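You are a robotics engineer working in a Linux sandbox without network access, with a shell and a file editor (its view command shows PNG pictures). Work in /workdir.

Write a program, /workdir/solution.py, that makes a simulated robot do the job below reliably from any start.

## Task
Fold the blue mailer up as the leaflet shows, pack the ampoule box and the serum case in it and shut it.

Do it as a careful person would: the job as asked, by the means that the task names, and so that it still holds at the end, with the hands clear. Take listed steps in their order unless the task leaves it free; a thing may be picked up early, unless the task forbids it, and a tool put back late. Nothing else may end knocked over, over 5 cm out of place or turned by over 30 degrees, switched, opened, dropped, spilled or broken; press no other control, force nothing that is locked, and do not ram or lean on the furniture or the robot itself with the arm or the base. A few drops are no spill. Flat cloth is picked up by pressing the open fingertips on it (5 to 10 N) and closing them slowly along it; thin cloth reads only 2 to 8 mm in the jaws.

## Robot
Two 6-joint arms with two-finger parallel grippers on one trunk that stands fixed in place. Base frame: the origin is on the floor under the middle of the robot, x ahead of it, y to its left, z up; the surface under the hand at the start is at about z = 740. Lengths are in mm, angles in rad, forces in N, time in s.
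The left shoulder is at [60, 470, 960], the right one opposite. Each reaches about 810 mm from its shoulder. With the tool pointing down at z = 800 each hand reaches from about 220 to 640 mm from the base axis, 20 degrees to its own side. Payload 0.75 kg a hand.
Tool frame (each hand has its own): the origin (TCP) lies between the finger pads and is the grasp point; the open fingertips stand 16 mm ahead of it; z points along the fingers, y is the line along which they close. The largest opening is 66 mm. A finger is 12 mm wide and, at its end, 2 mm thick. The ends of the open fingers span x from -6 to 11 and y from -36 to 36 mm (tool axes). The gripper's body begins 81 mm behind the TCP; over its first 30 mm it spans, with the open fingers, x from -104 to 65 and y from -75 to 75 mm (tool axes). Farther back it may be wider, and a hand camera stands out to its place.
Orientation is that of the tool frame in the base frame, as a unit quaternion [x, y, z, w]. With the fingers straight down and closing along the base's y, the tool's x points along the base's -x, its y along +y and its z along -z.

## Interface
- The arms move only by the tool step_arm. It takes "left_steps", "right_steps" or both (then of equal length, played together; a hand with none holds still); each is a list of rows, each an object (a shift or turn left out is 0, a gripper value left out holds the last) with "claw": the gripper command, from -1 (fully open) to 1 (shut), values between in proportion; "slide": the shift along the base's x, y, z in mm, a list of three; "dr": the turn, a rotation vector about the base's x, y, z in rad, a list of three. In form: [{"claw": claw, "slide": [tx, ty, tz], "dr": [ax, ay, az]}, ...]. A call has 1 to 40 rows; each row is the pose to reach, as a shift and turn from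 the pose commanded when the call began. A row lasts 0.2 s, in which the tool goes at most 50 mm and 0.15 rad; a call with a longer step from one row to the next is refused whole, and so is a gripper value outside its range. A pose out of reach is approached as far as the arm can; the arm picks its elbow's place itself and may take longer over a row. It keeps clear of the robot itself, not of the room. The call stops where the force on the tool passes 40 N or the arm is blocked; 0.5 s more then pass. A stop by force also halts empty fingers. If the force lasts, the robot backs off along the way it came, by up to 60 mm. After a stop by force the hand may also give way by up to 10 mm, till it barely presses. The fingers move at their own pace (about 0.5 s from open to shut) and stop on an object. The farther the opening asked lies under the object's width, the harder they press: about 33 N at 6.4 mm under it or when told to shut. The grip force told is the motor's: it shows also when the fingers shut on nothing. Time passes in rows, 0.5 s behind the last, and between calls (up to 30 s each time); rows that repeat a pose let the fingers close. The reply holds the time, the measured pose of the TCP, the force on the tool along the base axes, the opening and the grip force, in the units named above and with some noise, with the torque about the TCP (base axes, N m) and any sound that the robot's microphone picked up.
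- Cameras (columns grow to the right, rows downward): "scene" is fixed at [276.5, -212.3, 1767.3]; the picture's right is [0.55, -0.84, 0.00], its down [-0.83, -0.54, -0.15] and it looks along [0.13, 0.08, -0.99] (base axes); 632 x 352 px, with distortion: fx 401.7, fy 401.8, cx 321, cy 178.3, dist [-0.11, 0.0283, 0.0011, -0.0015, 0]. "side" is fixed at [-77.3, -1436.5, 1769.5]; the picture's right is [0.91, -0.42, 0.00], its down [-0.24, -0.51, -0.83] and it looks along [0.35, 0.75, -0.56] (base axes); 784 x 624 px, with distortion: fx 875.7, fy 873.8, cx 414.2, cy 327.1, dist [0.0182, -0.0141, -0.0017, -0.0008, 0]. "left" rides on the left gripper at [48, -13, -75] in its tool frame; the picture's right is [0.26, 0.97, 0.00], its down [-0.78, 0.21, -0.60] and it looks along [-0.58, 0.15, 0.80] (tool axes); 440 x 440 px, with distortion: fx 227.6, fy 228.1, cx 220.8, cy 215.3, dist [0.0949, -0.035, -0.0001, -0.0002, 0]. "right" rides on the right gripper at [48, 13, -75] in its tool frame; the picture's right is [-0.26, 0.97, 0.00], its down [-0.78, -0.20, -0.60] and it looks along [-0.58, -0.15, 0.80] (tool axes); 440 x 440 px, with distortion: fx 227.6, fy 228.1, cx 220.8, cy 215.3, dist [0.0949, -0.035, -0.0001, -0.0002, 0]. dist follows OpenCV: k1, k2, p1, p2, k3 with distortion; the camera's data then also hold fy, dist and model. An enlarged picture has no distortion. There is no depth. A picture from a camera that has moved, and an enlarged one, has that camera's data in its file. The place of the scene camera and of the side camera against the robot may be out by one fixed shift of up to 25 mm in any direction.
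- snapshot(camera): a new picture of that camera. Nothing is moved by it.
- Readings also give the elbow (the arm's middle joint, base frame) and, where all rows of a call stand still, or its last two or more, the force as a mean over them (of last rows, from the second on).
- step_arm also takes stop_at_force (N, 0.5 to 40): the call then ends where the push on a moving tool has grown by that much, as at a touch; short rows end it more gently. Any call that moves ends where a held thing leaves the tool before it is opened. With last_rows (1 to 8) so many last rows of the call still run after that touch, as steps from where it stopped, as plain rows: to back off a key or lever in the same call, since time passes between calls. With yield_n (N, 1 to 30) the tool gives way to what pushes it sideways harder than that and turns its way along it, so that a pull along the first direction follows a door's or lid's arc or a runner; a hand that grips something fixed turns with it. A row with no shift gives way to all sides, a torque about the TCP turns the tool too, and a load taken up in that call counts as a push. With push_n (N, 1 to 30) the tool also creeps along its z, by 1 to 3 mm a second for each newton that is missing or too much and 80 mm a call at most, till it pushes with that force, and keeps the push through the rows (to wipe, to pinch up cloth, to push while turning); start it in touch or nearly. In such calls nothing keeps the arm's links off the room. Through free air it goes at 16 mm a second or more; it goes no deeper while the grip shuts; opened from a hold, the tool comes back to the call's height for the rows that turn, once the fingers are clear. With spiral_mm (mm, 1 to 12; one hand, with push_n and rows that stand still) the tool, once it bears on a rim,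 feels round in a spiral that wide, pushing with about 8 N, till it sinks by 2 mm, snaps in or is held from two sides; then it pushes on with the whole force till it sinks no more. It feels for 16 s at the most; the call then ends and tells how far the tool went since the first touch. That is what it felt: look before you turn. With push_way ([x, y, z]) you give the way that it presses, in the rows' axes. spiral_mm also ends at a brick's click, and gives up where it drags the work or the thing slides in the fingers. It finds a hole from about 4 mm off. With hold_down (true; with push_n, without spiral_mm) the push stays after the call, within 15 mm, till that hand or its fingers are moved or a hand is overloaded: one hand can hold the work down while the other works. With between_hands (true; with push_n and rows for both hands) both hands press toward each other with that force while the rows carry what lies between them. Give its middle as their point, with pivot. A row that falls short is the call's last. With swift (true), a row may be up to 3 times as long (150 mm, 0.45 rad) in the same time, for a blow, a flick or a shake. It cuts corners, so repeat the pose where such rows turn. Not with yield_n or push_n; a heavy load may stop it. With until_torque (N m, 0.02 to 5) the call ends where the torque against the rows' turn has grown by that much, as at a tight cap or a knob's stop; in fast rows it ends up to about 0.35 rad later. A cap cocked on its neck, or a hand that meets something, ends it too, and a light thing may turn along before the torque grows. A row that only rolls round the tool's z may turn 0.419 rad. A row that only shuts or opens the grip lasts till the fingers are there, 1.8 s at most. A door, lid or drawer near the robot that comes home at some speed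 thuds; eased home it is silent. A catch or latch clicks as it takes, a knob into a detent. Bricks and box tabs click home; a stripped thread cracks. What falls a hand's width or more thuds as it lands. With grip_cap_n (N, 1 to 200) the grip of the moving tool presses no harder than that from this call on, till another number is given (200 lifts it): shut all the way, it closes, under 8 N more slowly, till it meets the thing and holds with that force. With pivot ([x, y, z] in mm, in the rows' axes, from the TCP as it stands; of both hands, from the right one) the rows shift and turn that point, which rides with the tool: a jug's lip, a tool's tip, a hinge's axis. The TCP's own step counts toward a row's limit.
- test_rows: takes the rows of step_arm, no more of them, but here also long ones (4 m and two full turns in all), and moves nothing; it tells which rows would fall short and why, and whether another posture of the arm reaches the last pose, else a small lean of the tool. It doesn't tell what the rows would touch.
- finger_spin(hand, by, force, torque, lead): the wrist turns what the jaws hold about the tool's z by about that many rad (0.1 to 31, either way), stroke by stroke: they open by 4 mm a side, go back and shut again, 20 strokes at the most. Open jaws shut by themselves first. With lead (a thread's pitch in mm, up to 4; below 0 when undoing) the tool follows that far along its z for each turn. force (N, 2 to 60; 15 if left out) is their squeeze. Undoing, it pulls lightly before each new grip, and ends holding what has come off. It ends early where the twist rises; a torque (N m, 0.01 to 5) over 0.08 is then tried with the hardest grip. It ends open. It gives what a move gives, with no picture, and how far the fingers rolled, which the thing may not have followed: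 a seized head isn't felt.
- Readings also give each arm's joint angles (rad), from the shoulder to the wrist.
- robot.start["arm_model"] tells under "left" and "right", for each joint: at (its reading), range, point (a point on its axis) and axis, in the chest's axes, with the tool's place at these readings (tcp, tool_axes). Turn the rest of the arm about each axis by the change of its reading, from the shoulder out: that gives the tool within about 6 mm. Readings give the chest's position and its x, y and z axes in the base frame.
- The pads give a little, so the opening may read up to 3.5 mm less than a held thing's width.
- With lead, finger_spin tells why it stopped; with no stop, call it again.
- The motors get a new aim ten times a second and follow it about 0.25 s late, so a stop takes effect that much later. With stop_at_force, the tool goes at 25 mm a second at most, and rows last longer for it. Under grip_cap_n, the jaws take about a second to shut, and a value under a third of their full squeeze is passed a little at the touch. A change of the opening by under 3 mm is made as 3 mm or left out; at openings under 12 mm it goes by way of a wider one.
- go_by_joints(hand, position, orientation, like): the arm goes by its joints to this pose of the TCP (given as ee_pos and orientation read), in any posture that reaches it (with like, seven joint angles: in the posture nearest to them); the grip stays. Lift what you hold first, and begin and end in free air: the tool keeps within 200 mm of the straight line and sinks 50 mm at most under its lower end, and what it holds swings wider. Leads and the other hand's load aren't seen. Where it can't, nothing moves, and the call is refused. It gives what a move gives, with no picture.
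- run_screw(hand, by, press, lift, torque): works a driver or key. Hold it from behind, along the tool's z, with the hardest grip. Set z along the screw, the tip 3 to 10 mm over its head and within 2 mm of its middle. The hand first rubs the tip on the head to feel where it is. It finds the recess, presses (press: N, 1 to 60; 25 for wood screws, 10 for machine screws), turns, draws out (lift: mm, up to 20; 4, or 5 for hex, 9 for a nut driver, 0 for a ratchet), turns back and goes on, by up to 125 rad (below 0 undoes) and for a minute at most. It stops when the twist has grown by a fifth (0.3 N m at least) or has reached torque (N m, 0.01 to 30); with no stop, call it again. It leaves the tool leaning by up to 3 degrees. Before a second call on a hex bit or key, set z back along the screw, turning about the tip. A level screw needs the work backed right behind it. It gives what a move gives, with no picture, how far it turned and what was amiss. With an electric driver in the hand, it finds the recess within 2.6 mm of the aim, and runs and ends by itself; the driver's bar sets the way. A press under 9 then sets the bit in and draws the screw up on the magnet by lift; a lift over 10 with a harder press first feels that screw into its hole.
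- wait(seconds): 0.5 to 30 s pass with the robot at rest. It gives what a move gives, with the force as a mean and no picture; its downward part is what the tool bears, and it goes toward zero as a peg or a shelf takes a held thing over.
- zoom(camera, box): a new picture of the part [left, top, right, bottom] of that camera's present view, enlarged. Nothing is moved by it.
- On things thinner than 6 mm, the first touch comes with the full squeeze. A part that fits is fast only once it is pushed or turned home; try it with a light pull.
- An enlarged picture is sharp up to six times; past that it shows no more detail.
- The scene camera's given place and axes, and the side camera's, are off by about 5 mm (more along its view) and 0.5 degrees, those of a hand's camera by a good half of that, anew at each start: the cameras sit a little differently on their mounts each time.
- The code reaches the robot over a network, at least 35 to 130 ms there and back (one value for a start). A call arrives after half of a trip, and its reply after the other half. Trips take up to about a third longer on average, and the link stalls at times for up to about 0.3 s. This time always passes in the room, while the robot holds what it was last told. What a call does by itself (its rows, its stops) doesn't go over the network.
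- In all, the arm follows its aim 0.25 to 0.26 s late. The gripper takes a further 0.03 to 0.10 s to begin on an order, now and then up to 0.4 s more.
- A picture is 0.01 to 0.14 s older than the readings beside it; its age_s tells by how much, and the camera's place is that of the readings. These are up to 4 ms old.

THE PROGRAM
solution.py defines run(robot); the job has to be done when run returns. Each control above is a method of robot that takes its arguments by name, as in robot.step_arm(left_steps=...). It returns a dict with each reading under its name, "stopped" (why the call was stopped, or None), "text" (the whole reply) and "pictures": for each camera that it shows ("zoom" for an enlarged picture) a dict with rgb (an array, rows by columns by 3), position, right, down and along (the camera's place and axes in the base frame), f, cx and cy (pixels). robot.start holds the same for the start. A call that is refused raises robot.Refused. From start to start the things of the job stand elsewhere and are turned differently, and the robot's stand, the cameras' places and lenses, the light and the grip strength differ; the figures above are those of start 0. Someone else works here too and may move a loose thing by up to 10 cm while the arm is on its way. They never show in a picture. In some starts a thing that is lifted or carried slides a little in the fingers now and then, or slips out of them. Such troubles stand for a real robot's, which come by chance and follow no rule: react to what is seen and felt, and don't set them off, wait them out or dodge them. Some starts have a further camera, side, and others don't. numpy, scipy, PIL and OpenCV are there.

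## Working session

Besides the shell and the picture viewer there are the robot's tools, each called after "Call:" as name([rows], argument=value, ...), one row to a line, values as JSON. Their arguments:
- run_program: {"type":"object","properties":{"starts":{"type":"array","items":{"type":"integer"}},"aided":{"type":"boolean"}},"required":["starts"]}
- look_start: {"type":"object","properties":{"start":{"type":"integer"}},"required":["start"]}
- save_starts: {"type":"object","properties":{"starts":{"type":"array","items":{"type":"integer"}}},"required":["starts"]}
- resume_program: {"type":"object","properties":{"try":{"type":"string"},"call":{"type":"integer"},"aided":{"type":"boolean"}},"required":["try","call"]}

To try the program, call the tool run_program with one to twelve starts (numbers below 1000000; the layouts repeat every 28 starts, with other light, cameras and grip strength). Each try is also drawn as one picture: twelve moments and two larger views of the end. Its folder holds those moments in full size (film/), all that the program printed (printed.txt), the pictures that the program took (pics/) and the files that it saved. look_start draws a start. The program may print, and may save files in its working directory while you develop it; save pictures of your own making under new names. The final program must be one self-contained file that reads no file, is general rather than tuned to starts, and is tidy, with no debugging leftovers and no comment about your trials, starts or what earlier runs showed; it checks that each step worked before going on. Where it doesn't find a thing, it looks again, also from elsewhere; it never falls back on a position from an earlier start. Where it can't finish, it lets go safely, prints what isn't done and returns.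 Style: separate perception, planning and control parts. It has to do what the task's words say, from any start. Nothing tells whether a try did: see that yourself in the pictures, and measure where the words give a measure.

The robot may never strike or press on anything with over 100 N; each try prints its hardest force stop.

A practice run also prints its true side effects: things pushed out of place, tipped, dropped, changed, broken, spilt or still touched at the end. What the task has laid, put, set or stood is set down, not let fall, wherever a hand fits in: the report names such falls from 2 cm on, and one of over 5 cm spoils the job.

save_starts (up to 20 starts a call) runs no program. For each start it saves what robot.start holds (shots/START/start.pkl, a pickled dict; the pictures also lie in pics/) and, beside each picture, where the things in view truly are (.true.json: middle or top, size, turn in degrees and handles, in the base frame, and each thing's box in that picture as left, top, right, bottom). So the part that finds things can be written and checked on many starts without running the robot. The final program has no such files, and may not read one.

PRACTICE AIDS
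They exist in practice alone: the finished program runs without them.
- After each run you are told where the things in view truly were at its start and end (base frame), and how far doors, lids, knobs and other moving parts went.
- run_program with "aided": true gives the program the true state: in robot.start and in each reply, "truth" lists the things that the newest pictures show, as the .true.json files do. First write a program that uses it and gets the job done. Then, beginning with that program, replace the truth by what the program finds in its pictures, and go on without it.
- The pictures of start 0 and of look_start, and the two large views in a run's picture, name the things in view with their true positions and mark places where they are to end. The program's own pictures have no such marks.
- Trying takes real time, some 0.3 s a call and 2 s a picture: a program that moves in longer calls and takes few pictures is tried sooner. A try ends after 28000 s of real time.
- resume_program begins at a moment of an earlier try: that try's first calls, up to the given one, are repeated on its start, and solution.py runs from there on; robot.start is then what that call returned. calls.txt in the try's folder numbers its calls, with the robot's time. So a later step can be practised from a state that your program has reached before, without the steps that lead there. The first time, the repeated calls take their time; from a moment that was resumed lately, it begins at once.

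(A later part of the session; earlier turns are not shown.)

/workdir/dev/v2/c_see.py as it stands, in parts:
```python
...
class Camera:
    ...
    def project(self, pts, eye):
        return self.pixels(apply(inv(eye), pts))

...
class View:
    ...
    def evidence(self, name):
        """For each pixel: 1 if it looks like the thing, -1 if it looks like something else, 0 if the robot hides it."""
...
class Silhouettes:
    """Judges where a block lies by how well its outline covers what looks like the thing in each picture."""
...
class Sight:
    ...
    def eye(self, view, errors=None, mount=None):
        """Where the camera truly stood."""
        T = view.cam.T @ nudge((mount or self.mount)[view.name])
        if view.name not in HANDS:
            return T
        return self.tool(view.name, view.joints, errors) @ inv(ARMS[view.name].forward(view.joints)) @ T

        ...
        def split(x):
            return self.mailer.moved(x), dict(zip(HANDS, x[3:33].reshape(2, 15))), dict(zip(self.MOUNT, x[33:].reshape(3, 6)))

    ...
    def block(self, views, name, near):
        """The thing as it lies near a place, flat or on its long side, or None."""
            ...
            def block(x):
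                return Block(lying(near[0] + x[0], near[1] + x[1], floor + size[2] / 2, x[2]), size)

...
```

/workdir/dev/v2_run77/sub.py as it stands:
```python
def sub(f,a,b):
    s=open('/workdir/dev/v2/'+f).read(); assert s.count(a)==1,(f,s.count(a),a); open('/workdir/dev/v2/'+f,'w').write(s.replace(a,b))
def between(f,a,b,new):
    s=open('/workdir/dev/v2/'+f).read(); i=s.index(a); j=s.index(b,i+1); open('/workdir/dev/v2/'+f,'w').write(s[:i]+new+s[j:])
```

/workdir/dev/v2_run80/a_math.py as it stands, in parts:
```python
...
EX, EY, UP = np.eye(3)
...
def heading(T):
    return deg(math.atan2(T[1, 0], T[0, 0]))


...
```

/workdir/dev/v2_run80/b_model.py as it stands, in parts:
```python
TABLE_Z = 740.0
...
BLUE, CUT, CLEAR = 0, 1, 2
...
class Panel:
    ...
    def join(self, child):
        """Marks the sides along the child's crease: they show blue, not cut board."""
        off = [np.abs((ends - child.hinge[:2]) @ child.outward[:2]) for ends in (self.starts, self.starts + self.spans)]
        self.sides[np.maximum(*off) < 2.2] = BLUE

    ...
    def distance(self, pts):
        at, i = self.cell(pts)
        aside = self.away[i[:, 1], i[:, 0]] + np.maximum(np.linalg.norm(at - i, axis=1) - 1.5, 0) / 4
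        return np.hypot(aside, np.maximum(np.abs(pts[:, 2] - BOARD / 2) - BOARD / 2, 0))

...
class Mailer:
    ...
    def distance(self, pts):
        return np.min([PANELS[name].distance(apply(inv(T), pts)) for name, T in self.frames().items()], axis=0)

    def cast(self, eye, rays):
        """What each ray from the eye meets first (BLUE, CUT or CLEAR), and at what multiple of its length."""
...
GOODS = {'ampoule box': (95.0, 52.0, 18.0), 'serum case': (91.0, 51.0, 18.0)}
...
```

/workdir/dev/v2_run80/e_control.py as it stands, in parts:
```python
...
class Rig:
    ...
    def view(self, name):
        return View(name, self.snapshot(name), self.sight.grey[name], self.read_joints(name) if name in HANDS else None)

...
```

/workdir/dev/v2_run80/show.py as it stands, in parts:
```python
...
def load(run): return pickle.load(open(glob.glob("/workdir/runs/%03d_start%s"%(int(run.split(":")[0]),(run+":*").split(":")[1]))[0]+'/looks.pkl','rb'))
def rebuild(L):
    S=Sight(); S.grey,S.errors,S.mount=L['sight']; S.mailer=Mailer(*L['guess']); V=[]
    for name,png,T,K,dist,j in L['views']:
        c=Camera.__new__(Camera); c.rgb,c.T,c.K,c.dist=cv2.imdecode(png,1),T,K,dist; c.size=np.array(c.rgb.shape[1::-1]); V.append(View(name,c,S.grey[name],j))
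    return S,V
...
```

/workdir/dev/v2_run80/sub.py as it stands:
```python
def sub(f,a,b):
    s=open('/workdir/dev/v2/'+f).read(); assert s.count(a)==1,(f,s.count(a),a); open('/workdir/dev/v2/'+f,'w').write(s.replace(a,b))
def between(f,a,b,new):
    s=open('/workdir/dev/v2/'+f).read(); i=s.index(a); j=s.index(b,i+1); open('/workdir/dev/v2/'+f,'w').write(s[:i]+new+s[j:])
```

View /workdir/tmp/a.png

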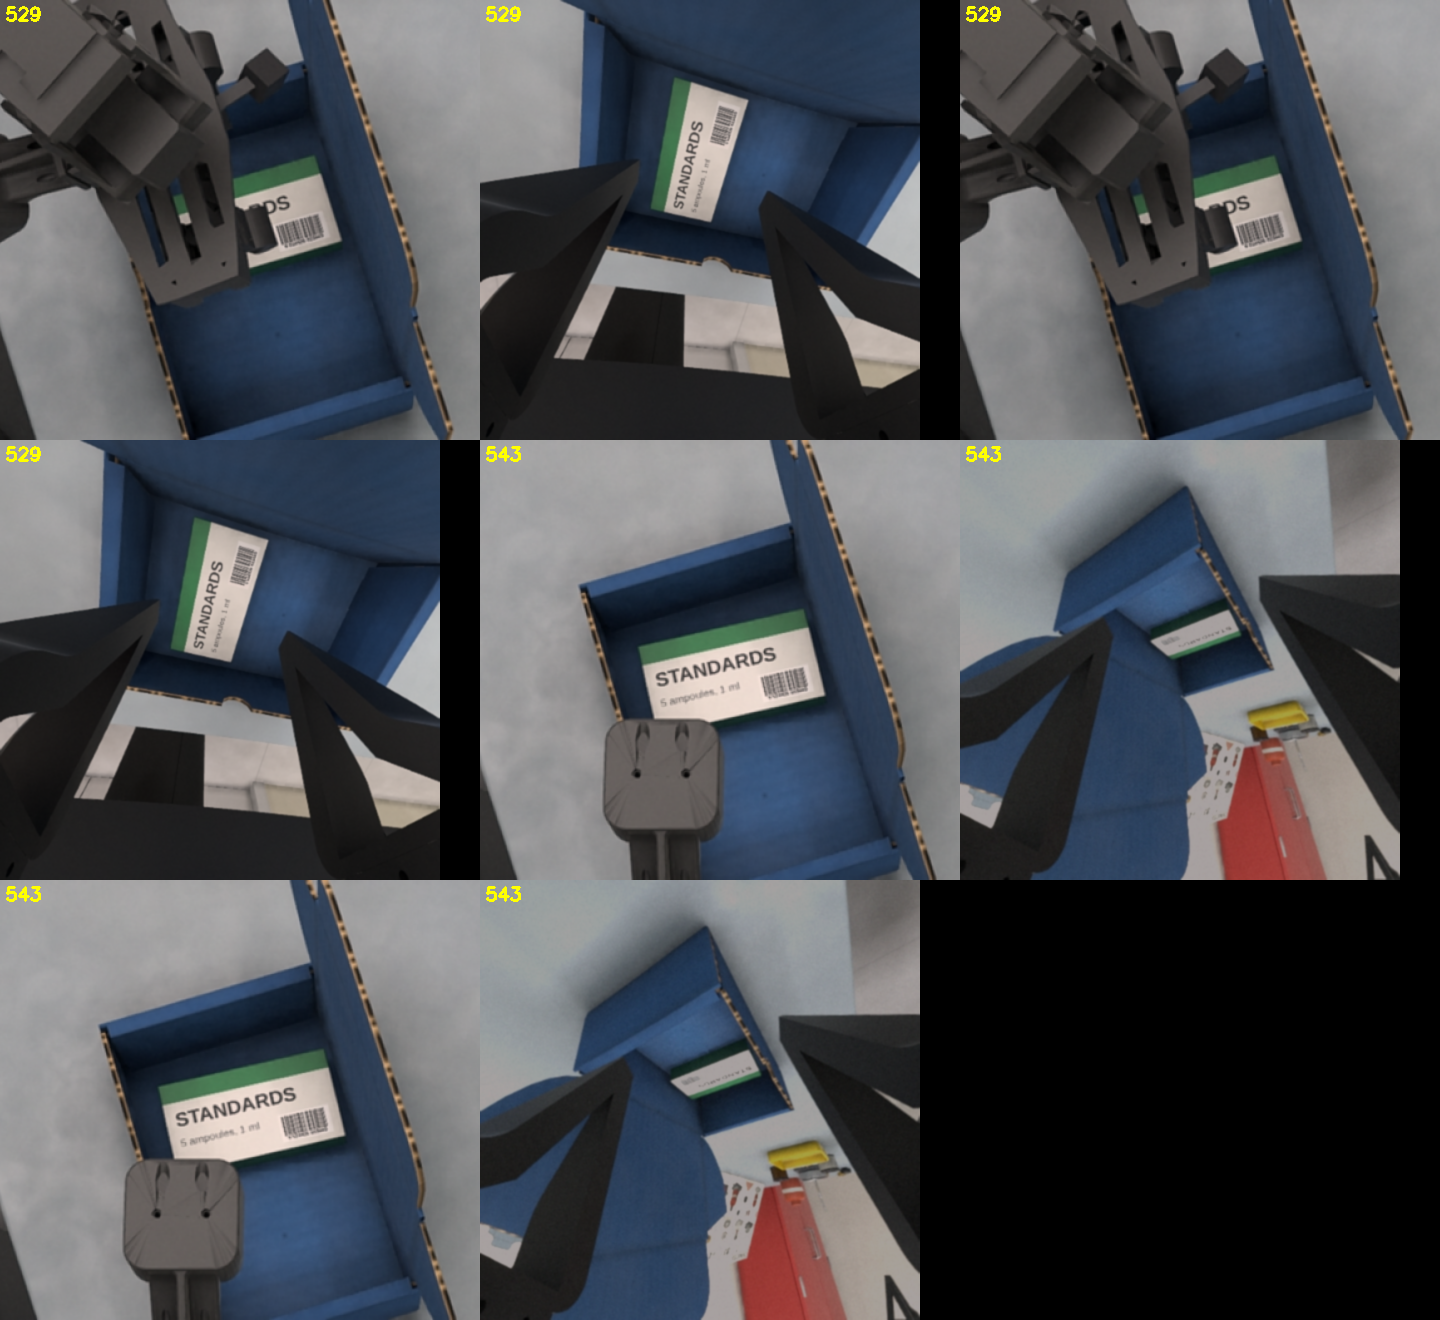

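```bash
cd /workdir/dev/v2 && grep -n "class Silhouettes" -A48 c_see.py; grep -n "def paints" -A22 c_see.py; grep -n "looks\|def block\|Sight.block\|def wrap" z_dev.py; cat t_see.py; sed -n 1,20p show.py
```

```text
202:class Silhouettes:
203-    """Judges where a block lies by how well its outline covers what looks like the thing in each picture."""
204-
205-    def __init__(self, views, eyes, name, mailer, middle, radius=110):
206-        self.parts = []
207-        for view, eye in zip(views, eyes):
208-            left, top, right, bottom = view.cam.box_round(middle + Block.CORNERS * [2 * radius, 2 * radius, 60], eye)
209-            evidence = view.evidence(name)[top:bottom, left:right]
210-            px = np.mgrid[top:bottom, left:right][::-1].reshape(2, -1).T
211-            rays = view.cam.rays(px, eye)
212-            _, depth = mailer.cast(eye[:3, 3], rays)
213-            hidden = np.isfinite(depth) & (eye[2, 3] + np.minimum(depth, 1e4) * rays[:, 2] > middle[2] + 4)
214-            evidence[hidden.reshape(evidence.shape)] = 0
215-            area = (np.linalg.norm(eye[:3, 3] - middle) / view.cam.K[0, 0]) ** 2
216-            self.parts.append((view.cam, eye, np.array([left, top]), evidence * area * (1.0 if view.name in HANDS else 0.4)))
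217-
218-    def cover(self, block):
219-        """The areas inside the outline that speak for and against the block."""
220-        total = np.zeros(2)
221-        for cam, eye, corner, evidence in self.parts:
222-            outline = cv2.convexHull(((cam.project(block.corners(), eye) - corner) * 8).astype(np.int32))
223-            inside = evidence[cv2.fillConvexPoly(np.zeros(evidence.shape, np.uint8), outline, 1, shift=3) > 0]
224-            total += inside[inside > 0].sum(), -inside[inside < 0].sum()
225-        return total
226-
227-    def value(self, block):
228-        return self.cover(block) @ [1, -1]
229-
230-
231-def crease_ways(name):
232-    """The ways in which a crease may stand. Those of a side flap bend together, and it stays upright only with its tabs home."""
233-    if name.endswith('outer'):
234-        side = name.split()[0]
235-        pairs = [(0, upper) for upper in range(0, 30, 4)] + [(outer, upper) for outer in range(10, 72, 6) for upper in range(0, 130, 12)]
236-        return [{name: outer, side + ' top': upper * share, side + ' inner': upper * (1 - share)}
237-                for outer, upper, share in [(*pair, 0.65) for pair in pairs] + [(90, 180, 0.5)]]
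238-    spans = {'back': (0, 98, 2.5), 'front': (0, 100, 5), 'lid': (-9, 94, 3), 'ear': (-42, 135, 6)}
239-    low, high, step = spans.get(name.split()[-1], (-15, 125, 5))
240-    return [{name: angle} for angle in np.arange(low, high, step)]
241-
242-
243-def closing_ways():
244-    """The ways in which the lid may stand once it has been pushed over; a tuck that is inside leans on the front wall."""
245-    return [{'lid': angle, 'tuck': 65 if angle < 62 else 88 + 0.87 * (91 - angle)} for angle in np.arange(-8, 93, 3)]
246-
247-
248-class Sight:
249-    """What is known from the pictures: the mailer, and the errors of the arms and of the cameras' mounts.
250-
119:    def paints(self):
120-        """For each thing to pack, the pixels that have its own colour: green or orange."""
121-        r, g, b = np.moveaxis(np.log(self.rgb + 8), 2, 0)
122-        return {'ampoule box': (g - r > 0.12) & (g - b > 0.1),
123-                'serum case': (r - g > 0.22) & (r - b > 0.42) & (g - b < 2.2 * (r - g)) & (self.rgb[..., 0] > 110)}
124-
125-    def evidence(self, name):
126-        """For each pixel: 1 if it looks like the thing, -1 if it looks like something else, 0 if the robot hides it."""
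127-        bright = self.rgb.mean(2)
128-        out = np.clip((-self.blue - 0.05) / 0.04 + np.maximum(bright - 170, 0) / 20, -1, 1)
129-        out[(bright < 105) & (self.blue < 0.27)] = 0
130-        for thing, paint in self.paints().items():
131-            out[paint] = 1 if thing == name else -1
132-        return out
133-
134-
135-class TableMap:
136-    """A picture as seen from straight above, on a level plane."""
137-    PITCH = 3.0
138-
139-    def __init__(self, view, eye, z):
140-        (x0, x1), (y0, y1) = TABLE_SPAN
141-        self.origin, self.view, self.eye, self.z = np.array([x0, y0]), view, eye, z
49:def wrap_log(cls, name, text):
73:_block = Sight.block
74:def block(self, views, name, near, *a):
79:Sight.block = block
90:    def wrapped(i, name, f):
153:        print('end call', SPY.n, 't %.0f cpu %.0f' % (SPY.t, time.process_time())); sys.stdout = old; f.close(); pickle.dump(LOOKS, open('looks.pkl', 'wb'))
import pickle, json, glob, time
exec(''.join(open('/workdir/dev/v2/'+f).read() for f in ('a_math.py','b_model.py','c_see.py')))
np.set_printoptions(precision=1, suppress=True, linewidth=200)
for s in range(14):
    st=pickle.load(open(f'shots/{s}/start.pkl','rb')); T={}
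    for f in glob.glob(f'shots/{s}/pics/*.true.json'):
        d=json.load(open(f))
        for t in (d if isinstance(d,list) else d.get('things',d)): T[t['name']]=t
    S=Sight(); cam=Camera(st['pictures']['scene']); v=View('scene',cam,table_colour([cam]))
    t0=time.time(); m,share=S.search(v,Mailer(lying(350,-100,740,-90))); t1=time.time()
    fit=S.refine([v],m,10,{},[6,4,3]); S.mailer=fit.mailer; t2=time.time()
    t=T['blue mailer']
    print(s,'share %.2f'%share,m.T[:2,3]-t['centre'][:2],'%.0f'%(heading(m.T)-t['yaw']),'| fit',fit.mailer.T[:2,3]-t['centre'][:2],'%.1f %.2f'%(heading(fit.mailer.T)-t['yaw'],fit.share()),'%.1fs %.1fs'%(t1-t0,t2-t1),end=' ')
    for n in GOODS:
        p=S.spot([v],n); b=None if p is None else S.block([v],n,p)
        print('|',n[0],None if p is None else p[:2]-T[n]['centre'][:2], None if b is None else (b.T[:2,3]-T[n]['centre'][:2],round((heading(b.T)-T[n]['yaw']+90)%180-90),b.size[2]),end=' ')
    print('%.1fs'%(time.time()-t2))
"""show.py run call [call..] : the logged views of the looks nearest to those calls, with the fitted model's borders"""
import pickle,glob,sys
exec(''.join(open('/workdir/dev/v2/'+f).read() for f in ('a_math.py','b_model.py','c_see.py')))
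def load(run): return pickle.load(open(glob.glob("/workdir/runs/%03d_start%s"%(int(run.split(":")[0]),(run+":*").split(":")[1]))[0]+'/looks.pkl','rb'))
def rebuild(L):
    S=Sight(); S.grey,S.errors,S.mount=L['sight']; S.mailer=Mailer(*L['guess']); V=[]
    for name,png,T,K,dist,j in L['views']:
        c=Camera.__new__(Camera); c.rgb,c.T,c.K,c.dist=cv2.imdecode(png,1),T,K,dist; c.size=np.array(c.rgb.shape[1::-1]); V.append(View(name,c,S.grey[name],j))
    return S,V
if __name__=='__main__':
    LL=load(sys.argv[1]); ims=[]
    for n in map(int,sys.argv[2:]):
        L=min(LL[::-1],key=lambda L:abs(L['n']-n)); S,V=rebuild(L)
        for v in V:
            im=np.ascontiguousarray(v.rgb.clip(0,255).astype(np.uint8)[:,:,::-1]); k=440/im.shape[0]; im=cv2.resize(im,None,fx=k,fy=k,interpolation=cv2.INTER_AREA)
            if 'fit' in L:
                for p in v.borders(Mailer(*L['fit']),S.eye(v))[2][::2]: cv2.circle(im,tuple(int(x) for x in np.round(p*k)),1,(0,0,255),-1)
            x=max(0,(im.shape[1]-480)//2); im=im[:,x:x+480]; im=np.pad(im,((0,0),(0,480-im.shape[1]),(0,0))); cv2.putText(im,str(L['n']),(5,20),0,.6,(0,255,255),2); ims.append(im)
    W=3 if len(ims)>4 else 2; ims+=[0*ims[0]]*(-len(ims)%W)
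    cv2.imwrite('/workdir/tmp/a.png',np.vstack([np.hstack(ims[i:i+W]) for i in range(0,len(ims),W)]))
```

```bash
cd /workdir/dev/v2 && cat z_dev.py | cut -c1-220 | sed -n 1,154p | grep -n -i "block\|LOOKS\|pickle" ; grep -n "class View" -A30 c_see.py
```

```text
4:import pickle, sys, traceback, time
6:TRUTH, MARKS, LOOKS, FRESH = {}, {}, [], {}
37:    LOOKS.append(dict(n=SPY.n, views=[(v.name, cv2.imencode('.png', v.cam.rgb)[1], v.cam.T, v.cam.K, v.cam.dist, v.joints) for v in views], guess=(guess.T, guess.angles), doubts=[list(w[0])[0] for w in doubts],
73:_block = Sight.block
74:def block(self, views, name, near, *a):
75:    b = _block(self, views, name, near, *a); t = TRUTH.get(name)
76:    LOOKS.append(dict(n=SPY.n, views=[(v.name, cv2.imencode('.png', v.cam.rgb)[1], v.cam.T, v.cam.K, v.cam.dist, v.joints) for v in views], guess=(self.mailer.T, self.mailer.angles), block=(name, near), old=dict(TRUTH), 
79:Sight.block = block
82:    MARKS[index] = dict(n=SPY.n, index=index, state=pickle.dumps(({k: v for k, v in rig.__dict__.items() if k in ('cmd', 'aim', 'bias', 'way', 'cap')}, (S.grey, S.errors, S.mount), S.mailer and (S.mailer.T, S.mailer.angl
84:    pickle.dump(MARKS, open('marks.pkl', 'wb'))
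89:        r, (job.sight.grey, job.sight.errors, job.sight.mount), m, j = pickle.loads(RESUME['state']); job.rig.__dict__.update(r); job.__dict__.update(j); job.sight.mailer = Mailer(*m); first = RESUME['index']
153:        print('end call', SPY.n, 't %.0f cpu %.0f' % (SPY.t, time.process_time())); sys.stdout = old; f.close(); pickle.dump(LOOKS, open('looks.pkl', 'wb'))
70:class View:
71-    """A picture, balanced so that the table is grey, and prepared for finding blue borders and the things to pack."""
72-
73-    def __init__(self, name, cam, grey, joints=None):
74-        self.name, self.cam, self.joints = name, cam, joints
75-        self.rgb = cv2.GaussianBlur(cam.rgb.astype(np.float32), (0, 0), 0.7) * (160 / grey).astype(np.float32)
76-        self.blue = blueness(self.rgb)
77-        dark = ((self.rgb.max(2) < 85) & (self.blue < 0.27)).astype(np.uint8)
78-        self.robot = cv2.dilate(cv2.morphologyEx(dark, cv2.MORPH_OPEN, np.ones((7, 7))), np.ones((5, 5))).astype(np.float32)
79-
80-    def borders(self, mailer, eye, only=None):
81-        """The model's visible borders of blue: panel numbers, points on the flat blank, pixels, and normals out of the blue."""
82-        cam, pick = self.cam, np.isin(EDGE_PANEL, [NAMES.index(name) for name in only or NAMES])
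83-        frames = inv(eye) @ np.array(list(mailer.frames().values()))
84-        panel, flat = EDGE_PANEL[pick], EDGE_POINT[pick]
85-        at = np.einsum('nij,nj->ni', frames[panel, :3, :3], flat) + frames[panel, :3, 3]
86-        along = np.einsum('nij,nj->ni', frames[panel, :3, :3], EDGE_TANGENT[pick])
87-        px = cam.pixels(at)
88-        keep = (at[:, 2] > 20) & (np.hypot(at[:, 0], at[:, 1]) < 1.4 * at[:, 2]) & (px > 3).all(1) & (px < cam.size - 4).all(1)
89-        panel, flat, at, along, px = panel[keep], flat[keep], at[keep], along[keep], px[keep]
90-        across = np.cross(at, along)
91-        across /= np.linalg.norm(across, axis=1, keepdims=True)
92-        normal = cam.pixels(at + along * 0.2) - px
93-        normal = normal[:, ::-1] * [1, -1] / (np.linalg.norm(normal, axis=1, keepdims=True) + 1e-9)
94-        normal *= np.sign(((cam.pixels(at + across * 0.2) - px) * normal).sum(1))[:, None]
95-        pixel = np.maximum(at[:, 2] / cam.K[0, 0], 0.3)[:, None]
96-        kind, depth = mailer.cast(eye[:3, 3], np.vstack([at + across * pixel * k for k in (-2.0, -0.4, 0.4, 2.0)]) @ eye[:3, :3].T)
97-        blue, depth = kind.reshape(4, -1) == BLUE, depth.reshape(4, -1)
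98-        unhidden = np.minimum(depth[1], depth[2]) > 1 - 6 / np.linalg.norm(at, axis=1)
99-        keep = (blue[0] == blue[1]) & (blue[2] == blue[3]) & (blue[1] != blue[2]) & unhidden
100-        normal *= np.where(blue[1], 1, -1)[:, None]
```

```bash
cd /workdir/dev/v2 && cat > t_blk.py <<'EOF'
import sys
sys.argv=sys.argv[:1]+sys.argv[1:]
src=open('/workdir/dev/v2/show.py').read().split("if __name__")[0]
exec(src)
import os,glob
np.set_printoptions(precision=1,suppress=True,linewidth=200)
_cover=Silhouettes.cover
last={}
def cover(self,b):
    r=_cover(self,b); last['r']=r; last['b']=b; last['j']=self; return r
Silhouettes.cover=cover
def job(d):
    out=[]
    for L in pickle.load(open(d+'/looks.pkl','rb')):
        if 'block' not in L: continue
        name,near=L['block']; S,V=rebuild(L)
        b=S.block(V,name,near); j=last['j']; bb=last['b']; r=last['r']; parts=j.parts; per=[]
        for p in parts:
            j.parts=[p]; per.append(_cover(j,bb))
        inside=S.mailer.distance(near[None]*[1,1,0]+UP*TABLE_Z)[0]<1
        out.append('%s %4d %s %s %-5s pro %.2f contra %.2f | %s | %s h%d %d'%(d[-11:],L['n'],name[0],'IN ' if inside else 'out',b is not None,r[0]/GOODS[name][0]/GOODS[name][1],r[1]/max(r[0],1),' '.join('%s %d/%d'%(v.name[0],*q) for v,q in zip(V,per)),bb.T[:2,3],bb.size[2],heading(bb.T)))
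    return out
from multiprocessing import Pool
ds=[d for a in sys.argv[1:] for d in sorted(glob.glob('/workdir/runs/'+a)) if os.path.exists(d+'/looks.pkl')]
with Pool(6) as p:
    for o in p.map(job,ds): print('\n'.join(o))
EOF
time python3 t_blk.py '080_start*' '077_start*' > /tmp/blk.txt; grep -c . /tmp/blk.txt; grep -E "IN |False" /tmp/blk.txt | sort -k9 -n -r | head -40
```

```text
376
080_start62  588 a IN  False pro 0.63 contra 0.44 | s 1801/186 r 1330/1202 | [391.3 -16.7] h18 -8
080_start62  573 a IN  False pro 0.63 contra 0.44 | s 1779/195 r 1348/1175 | [391.4 -16.9] h18 -4
080_start62  558 a IN  False pro 0.63 contra 0.44 | s 1793/183 r 1322/1186 | [390.9 -17. ] h18 -7
080_start62  543 a IN  False pro 0.65 contra 0.42 | s 1801/150 r 1389/1198 | [390.4 -18.9] h18 -6
080_start60  550 a IN  False pro 0.70 contra 0.35 | s 1471/117 r 2002/1109 | [393.8 -24.2] h18 -2
077_start21  593 a IN  True  pro 1.13 contra 0.10 | s 1905/129 r 3692/452 | [397.1 -12.9] h18 -6
077_start18  594 a IN  True  pro 1.18 contra 0.09 | s 1913/126 r 3912/403 | [391.  -17.2] h18 -4
080_start65  513 a IN  True  pro 0.97 contra 0.08 | s 1642/116 r 3169/283 | [384.6 -29.6] h18 -2
080_start60  565 a IN  True  pro 0.96 contra 0.08 | s 1433/154 r 3290/228 | [395.7 -20.2] h18 0
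077_start23  684 a IN  True  pro 0.99 contra 0.08 | s 801/80 r 4112/309 | [396.8 -16.5] h18 -7
077_start23  672 a IN  True  pro 1.00 contra 0.08 | s 848/99 r 4112/318 | [397.2 -20.9] h18 173
077_start14  584 a IN  True  pro 1.21 contra 0.08 | s 1926/131 r 4041/327 | [388.1 -17.3] h18 -6
080_start67  525 a IN  True  pro 1.20 contra 0.07 | s 1921/157 r 3986/241 | [397.5 -17. ] h18 -4
080_start64  638 a IN  True  pro 1.19 contra 0.07 | s 1986/135 r 3900/294 | [382.8 -25.3] h18 4
080_start64  627 a IN  True  pro 1.20 contra 0.07 | s 1993/136 r 3911/271 | [382.2 -26.5] h18 4
080_start64  615 a IN  True  pro 1.21 contra 0.07 | s 1991/125 r 3968/305 | [382.8 -27.6] h18 4
080_start45  536 a IN  True  pro 1.19 contra 0.07 | s 1859/151 r 3998/234 | [385.7 -25. ] h18 -2
080_start27  542 a IN  True  pro 1.10 contra 0.07 | s 1806/158 r 3636/236 | [392.1 -16.1] h18 -2
077_start24  562 a IN  True  pro 1.04 contra 0.07 | s 983/174 r 4138/206 | [387.6 -12.4] h18 -5
077_start14  573 a IN  True  pro 1.22 contra 0.07 | s 1932/138 r 4117/274 | [388.2 -18.1] h18 -8
080_start69  584 a IN  True  pro 1.22 contra 0.06 | s 1901/111 r 4102/226 | [395.4 -22.1] h18 -2
080_start65  525 a IN  True  pro 1.11 contra 0.06 | s 1654/92 r 3835/243 | [383.5 -28.3] h18 -2
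080_start26  640 a IN  True  pro 1.20 contra 0.06 | s 1949/52 r 3990/284 | [387.1 -19.9] h18 0
077_start22  646 a IN  True  pro 1.01 contra 0.06 | s 934/100 r 4047/201 | [394.6 -19.7] h18 -4
077_start16  607 a IN  True  pro 1.18 contra 0.06 | s 1719/158 r 4114/177 | [386.7 -20.6] h18 -2
077_start15  606 a IN  True  pro 0.98 contra 0.06 | s 679/58 r 4151/253 | [391.8 -14.2] h18 -5
077_start14  561 a IN  True  pro 1.24 contra 0.06 | s 1936/135 r 4188/247 | [387.9 -22. ] h18 -4
080_start53  568 a IN  True  pro 1.22 contra 0.05 | s 1891/71 r 4157/233 | [392.  -25.2] h18 -3
080_start53  556 a IN  True  pro 1.23 contra 0.05 | s 1916/42 r 4153/257 | [390.6 -27.2] h18 -1
080_start47  576 a IN  True  pro 1.16 contra 0.05 | s 1766/169 r 3975/95 | [396.2 -13.3] h18 -3
080_start44  710 a IN  True  pro 1.21 contra 0.05 | s 1854/133 r 4131/165 | [387.9 -20.6] h18 0
077_start25  626 a IN  True  pro 1.23 contra 0.05 | s 1793/211 r 4272/117 | [391.3 -15.6] h18 -6
077_start20  582 s IN  True  pro 1.15 contra 0.05 | s 0/0 r 5314/241 | [391.9 -85.3] h18 0
077_start20  547 a IN  True  pro 1.17 contra 0.05 | s 1828/116 r 3943/200 | [397.3 -17.2] h18 -6
077_start19  548 a IN  True  pro 1.14 contra 0.05 | s 1865/82 r 3785/204 | [391.8 -23.7] h18 -3
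077_start18  630 s IN  True  pro 1.19 contra 0.05 | s 159/4 r 5376/251 | [386.8 -85. ] h18 -1
080_start67  595 s IN  True  pro 1.21 contra 0.04 | s 148/5 r 5486/234 | [385.6 -82.5] h18 -1
080_start65  559 s IN  True  pro 1.24 contra 0.04 | s 147/0 r 5611/219 | [381.9 -92.3] h18 0
080_start64  673 s IN  True  pro 1.30 contra 0.04 | s 498/5 r 5523/229 | [385.8 -90. ] h18 3
080_start60  602 s IN  True  pro 1.27 contra 0.04 | s 426/5 r 5446/234 | [387.8 -86.7] h18 -1
real	4m45.626s
user	9m19.323s
sys	0m6.852s
```

```bash
cd /workdir/dev/v2 && grep False /tmp/blk.txt | grep -v "IN " | head -20; grep -n "def blueness" -A5 c_see.py; cat > /tmp/t.py <<'EOF'
exec(open('/workdir/dev/v2/show.py').read().split("if __name__")[0])
ims=[]
for run,n in (('80:62',543),('80:60',550),('80:60',565)):
    L=[L for L in load(run) if 'block' in L and L['n']==n][0]; S,V=rebuild(L); v=V[1]
    e=v.evidence('ampoule box')
    row=[v.rgb.clip(0,255)[:,:,::-1], np.repeat((e[...,None]+1)*127,3,2), np.repeat(((v.blue[...,None]+0.2)/0.8*255).clip(0,255),3,2)]
    ims.append(np.hstack(row))
    c=v.cam.project(np.array([[391,-17,761.],[391,-30,761.],[391,-80,743.]]),S.eye(v)).astype(int)
    for x,y in c: print(run,n,v.rgb[y,x].round(),v.blue[y,x].round(2))
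cv2.imwrite('/workdir/tmp/a.png',np.vstack(ims).astype(np.uint8))
EOF
python3 /tmp/t.py
```

```text
52:def blueness(rgb):
53-    return np.log((rgb[..., 2] + 8) / (rgb[..., 0] + 8))
54-
55-
56-def table_colour(cams):
57-    """The bare table's colour in one camera's pictures of the flat blank."""
80:62 543 [146. 139. 137.] -0.06
80:62 543 [168. 161. 160.] -0.04
80:62 543 [ 62.  94. 134.] 0.7
80:60 550 [166. 163. 161.] -0.03
80:60 550 [132. 129. 128.] -0.03
80:60 550 [ 57.  86. 120.] 0.68
80:60 565 [185. 177. 169.] -0.09
80:60 565 [173. 167. 161.] -0.07
80:60 565 [ 67. 100. 139.] 0.67
```

View /workdir/tmp/a.png

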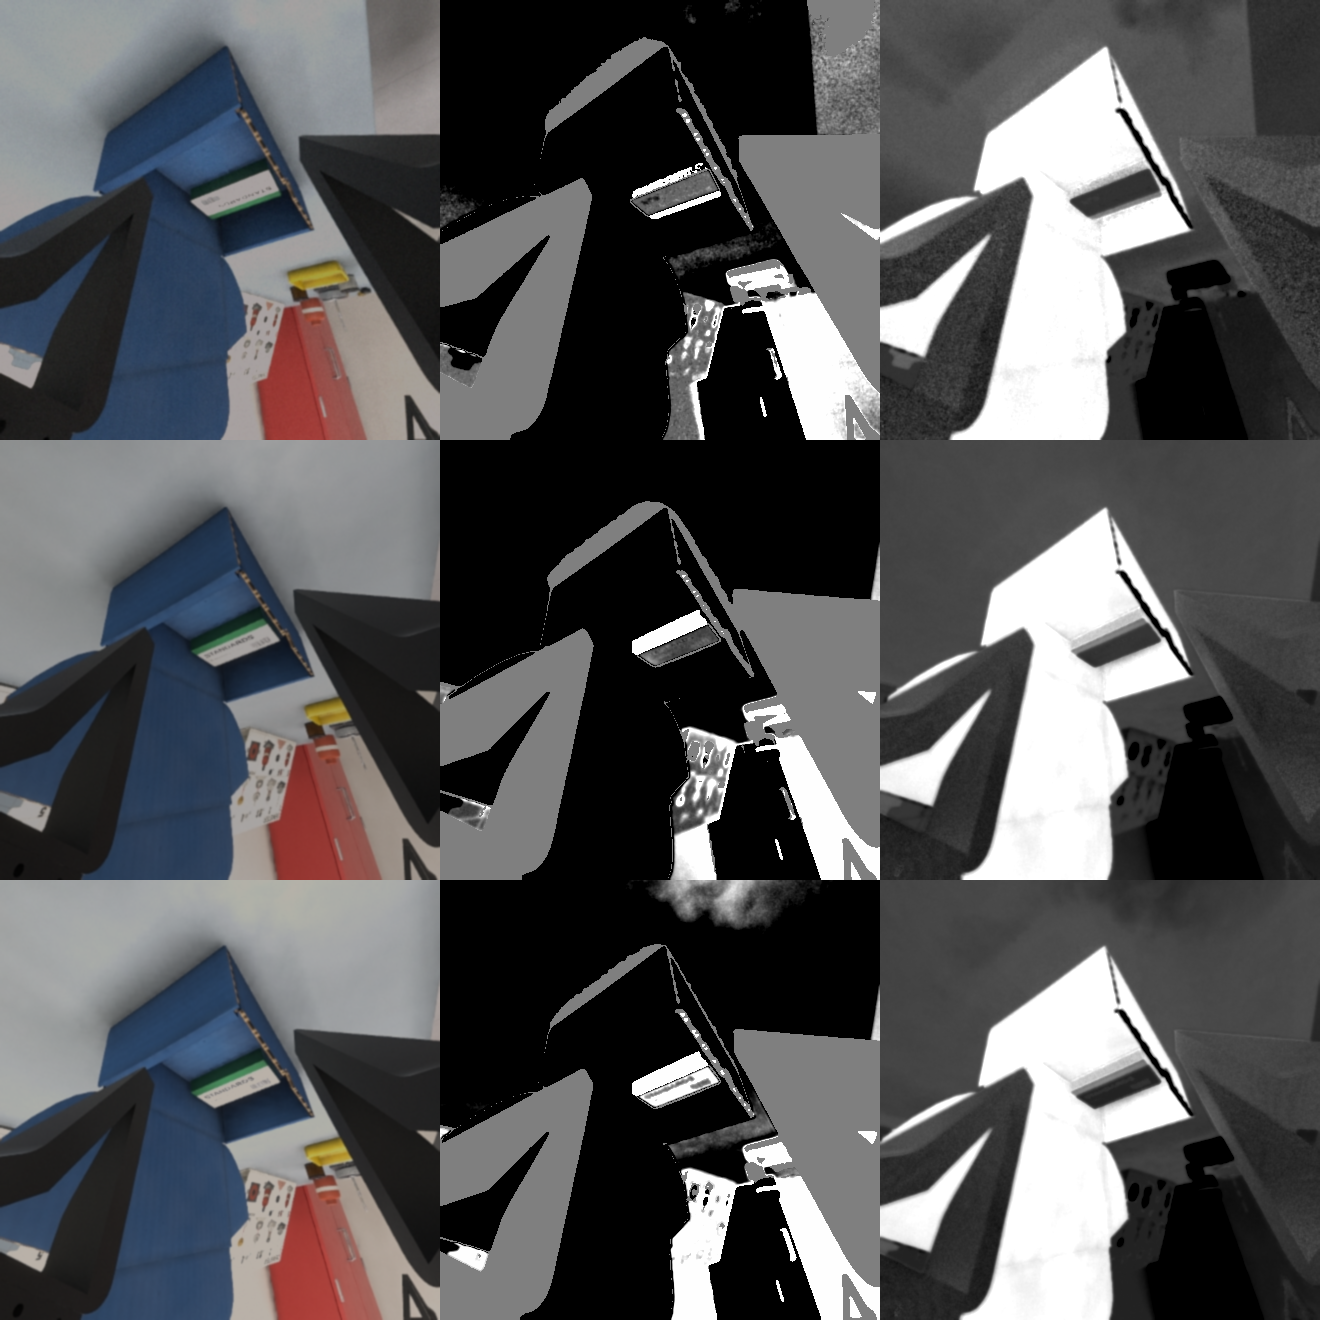

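```bash
cd /workdir/dev/v2 && cat > /tmp/e.py <<'EOF'
from sub import *
sub('c_see.py',"""            _, depth = mailer.cast(eye[:3, 3], rays)
            hidden =""","""            kind, depth = mailer.cast(eye[:3, 3], rays)
            grey_on_blue = (kind == BLUE).reshape(evidence.shape) & (np.abs(view.blue[top:bottom, left:right]) < 0.15)
            evidence[grey_on_blue & (evidence < 0)] = 0
            hidden =""")
sub('t_blk.py',"        name,near=L['block']; S,V=rebuild(L)\n","        name,near=L['block']; S,V=rebuild(L)\n        if S.mailer.distance(near[None]*[1,1,0]+UP*TABLE_Z)[0]>1: continue\n")
sub('t_blk.py',"Pool(6)","Pool(2)")
EOF
PYTHONPATH=. python3 /tmp/e.py; time python3 t_blk.py '080_start6[0249]' '080_start26' > /tmp/blk2.txt; for s in 60 62 64 69 26; do paste -d'\n' <(grep "start$s.*IN" /tmp/blk.txt) <(grep "start$s" /tmp/blk2.txt); done
```

```text
080_start60  536 a IN  True  pro 1.45 contra 0.01 | s 694/25 l 6463/17 | [390.8 -35.2] h18 -2
080_start60  536 a IN  True  pro 1.45 contra 0.00 | s 694/23 l 6463/9 | [390.8 -35.2] h18 -2
080_start60  550 a IN  False pro 0.70 contra 0.35 | s 1471/117 r 2002/1109 | [393.8 -24.2] h18 -2
080_start60  550 a IN  True  pro 0.70 contra 0.09 | s 1471/102 r 2002/216 | [393.8 -24.2] h18 -2
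080_start60  565 a IN  True  pro 0.96 contra 0.08 | s 1433/154 r 3290/228 | [395.7 -20.2] h18 0
080_start60  565 a IN  True  pro 0.96 contra 0.05 | s 1433/143 r 3290/108 | [395.7 -20.2] h18 0
080_start60  602 s IN  True  pro 1.27 contra 0.04 | s 426/5 r 5446/234 | [387.8 -86.7] h18 -1
080_start60  602 s IN  True  pro 1.27 contra 0.00 | s 426/5 r 5446/3 | [387.8 -86.7] h18 -1
080_start62  529 a IN  True  pro 1.36 contra 0.02 | s 839/52 l 5886/82 | [388.4 -28.7] h18 -3
080_start62  529 a IN  True  pro 1.36 contra 0.01 | s 839/51 l 5886/16 | [388.4 -28.7] h18 -3
080_start62  543 a IN  False pro 0.65 contra 0.42 | s 1801/150 r 1389/1198 | [390.4 -18.9] h18 -6
080_start62  543 a IN  True  pro 0.65 contra 0.18 | s 1801/148 r 1389/413 | [390.4 -18.9] h18 -6
080_start62  558 a IN  False pro 0.63 contra 0.44 | s 1793/183 r 1322/1186 | [390.9 -17. ] h18 -7
080_start62  558 a IN  True  pro 0.63 contra 0.19 | s 1793/181 r 1322/399 | [390.9 -17. ] h18 -7
080_start62  573 a IN  False pro 0.63 contra 0.44 | s 1779/195 r 1348/1175 | [391.4 -16.9] h18 -4
080_start62  573 a IN  True  pro 0.63 contra 0.18 | s 1779/193 r 1348/361 | [391.4 -16.9] h18 -4
080_start62  588 a IN  False pro 0.63 contra 0.44 | s 1801/186 r 1330/1202 | [391.3 -16.7] h18 -8
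080_start62  588 a IN  True  pro 0.63 contra 0.19 | s 1801/184 r 1330/395 | [391.3 -16.7] h18 -8
080_start64  601 a IN  True  pro 1.34 contra 0.01 | s 204/17 l 6434/72 | [381.5 -31.6] h18 3
080_start64  601 a IN  True  pro 1.34 contra 0.00 | s 204/13 l 6411/7 | [381.5 -32.1] h18 3
080_start64  615 a IN  True  pro 1.21 contra 0.07 | s 1991/125 r 3968/305 | [382.8 -27.6] h18 4
080_start64  615 a IN  True  pro 1.21 contra 0.07 | s 1991/113 r 3968/287 | [382.8 -27.6] h18 4
080_start64  627 a IN  True  pro 1.20 contra 0.07 | s 1993/136 r 3911/271 | [382.2 -26.5] h18 4
080_start64  627 a IN  True  pro 1.20 contra 0.06 | s 1993/124 r 3911/256 | [382.2 -26.5] h18 4
080_start64  638 a IN  True  pro 1.19 contra 0.07 | s 1986/135 r 3900/294 | [382.8 -25.3] h18 4
080_start64  638 a IN  True  pro 1.19 contra 0.07 | s 1986/128 r 3900/283 | [382.8 -25.3] h18 4
080_start64  673 s IN  True  pro 1.30 contra 0.04 | s 498/5 r 5523/229 | [385.8 -90. ] h18 3
080_start64  673 s IN  True  pro 1.30 contra 0.00 | s 498/4 r 5523/8 | [385.8 -90. ] h18 3
080_start69  570 a IN  True  pro 1.29 contra 0.01 | s 371/23 l 5995/68 | [392.9 -32.4] h18 -1
080_start69  570 a IN  True  pro 1.29 contra 0.01 | s 371/23 l 5995/22 | [392.9 -32.4] h18 -1
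080_start69  584 a IN  True  pro 1.22 contra 0.06 | s 1901/111 r 4102/226 | [395.4 -22.1] h18 -2
080_start69  584 a IN  True  pro 1.21 contra 0.06 | s 1900/124 r 4100/214 | [395.4 -21.6] h18 -4
080_start69  638 s IN  True  pro 1.21 contra 0.03 | s 46/0 r 5569/151 | [389.9 -79.4] h18 -2
080_start69  638 s IN  True  pro 1.21 contra 0.00 | s 46/0 r 5569/0 | [389.9 -79.4] h18 -2
080_start26  626 a IN  True  pro 1.31 contra 0.01 | s 102/13 l 6351/66 | [385.5 -31.4] h18 1
080_start26  626 a IN  True  pro 1.31 contra 0.00 | s 102/13 l 6351/3 | [385.5 -31.4] h18 1
080_start26  640 a IN  True  pro 1.20 contra 0.06 | s 1949/52 r 3990/284 | [387.1 -19.9] h18 0
080_start26  640 a IN  True  pro 1.20 contra 0.05 | s 1949/52 r 3990/256 | [387.1 -19.9] h18 0
080_start26  675 s IN  True  pro 1.24 contra 0.03 | s 35/1 r 5736/190 | [388.7 -82.9] h18 0
080_start26  675 s IN  True  pro 1.24 contra 0.00 | s 35/1 r 5736/6 | [388.7 -82.9] h18 0
real	0m17.243s
user	0m32.587s
sys	0m0.750s
```

```bash
cd /workdir/runs; for d in 080_start*; do echo "== $d: $(grep -c WITHDRAW $d/log.txt) withdrawals"; grep -E "WITHDRAW|STOPPED|^== " $d/log.txt | grep -v "did not come out" | awk '/^== /{st=$2; next} {print "  st" st, substr($0,1,130)}'; done
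```

```text
== 080_start26: 4 withdrawals
  st7    STOPPED call 372 stopped in row 5 (right hand): the force on the tool passed its limit at 40 N (the readings are from after the
  st7  372 WITHDRAW stopped in row 5 (right hand): the force on the tool passed its limit at 40 N (the reading
  st7    STOPPED call 414 stopped in row 5 (right hand): the force on the tool passed its limit at 40 N (the readings are from after the
  st7  414 WITHDRAW stopped in row 5 (right hand): the force on the tool passed its limit at 40 N (the reading
  st7    STOPPED call 454 stopped in row 7 (right hand): the force on the tool passed its limit at 40 N (the readings are from after the
  st7  454 WITHDRAW stopped in row 7 (right hand): the force on the tool passed its limit at 40 N (the reading
== 080_start27: 5 withdrawals
  st8  408 WITHDRAW the mailer has moved
  st8    STOPPED call 422 stopped in row 7 (left hand): the force on the tool passed its limit at 40 N (the readings are from after the 
  st8  422 WITHDRAW stopped in row 7 (left hand): the force on the tool passed its limit at 40 N (the readings
  st11  668 WITHDRAW the mailer is not clearly seen
  st11  759 WITHDRAW the mailer is not clearly seen
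== 080_start44: 3 withdrawals
  st7    STOPPED call 410 stopped in row 6 (right hand): the force on the tool passed its limit at 40 N (the readings are from after the
  st7  410 WITHDRAW stopped in row 6 (right hand): the force on the tool passed its limit at 40 N (the reading
  st7    STOPPED call 451 stopped in row 6 (right hand): the force on the tool passed its limit at 40 N (the readings are from after the
  st7  451 WITHDRAW stopped in row 6 (right hand): the force on the tool passed its limit at 40 N (the reading
== 080_start45: 1 withdrawals
== 080_start47: 3 withdrawals
  st8  474 WITHDRAW the mailer has moved
  st11  645 WITHDRAW the mailer is not clearly seen
== 080_start53: 1 withdrawals
== 080_start60: 4 withdrawals
  st1  54 WITHDRAW the ampoule box has moved
  st8  432 WITHDRAW the mailer has moved
  st9  550 WITHDRAW the ampoule box is not where it was
== 080_start62: 7 withdrawals
  st1  54 WITHDRAW the ampoule box has moved
  st7  412 WITHDRAW the mailer is not clearly seen
  st9  543 WITHDRAW the ampoule box is not where it was
  st9  558 WITHDRAW the ampoule box is not where it was
  st9  573 WITHDRAW the ampoule box is not where it was
  st9  588 WITHDRAW the ampoule box is not where it was
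  st9  591 WITHDRAW the ampoule box is not where it was
== 080_start64: 2 withdrawals
  st4    STOPPED call 262 stopped in row 4 (left hand): the force on the tool passed its limit at 40 N (the readings are from after the 
  st4  262 WITHDRAW stopped in row 4 (left hand): the force on the tool passed its limit at 40 N (the readings
== 080_start65: 2 withdrawals
  st8  410 WITHDRAW the mailer has moved
== 080_start67: 3 withdrawals
  st7  402 WITHDRAW the mailer has moved
  st10  539 WITHDRAW the serum case has moved
== 080_start69: 4 withdrawals
  st4    STOPPED call 259 stopped in row 5 (left hand): the force on the tool passed its limit at 40 N (the readings are from after the 
  st4  259 WITHDRAW stopped in row 5 (left hand): the force on the tool passed its limit at 40 N (the readings
  st8  482 WITHDRAW the mailer has moved
  st10  598 WITHDRAW the serum case has moved
```

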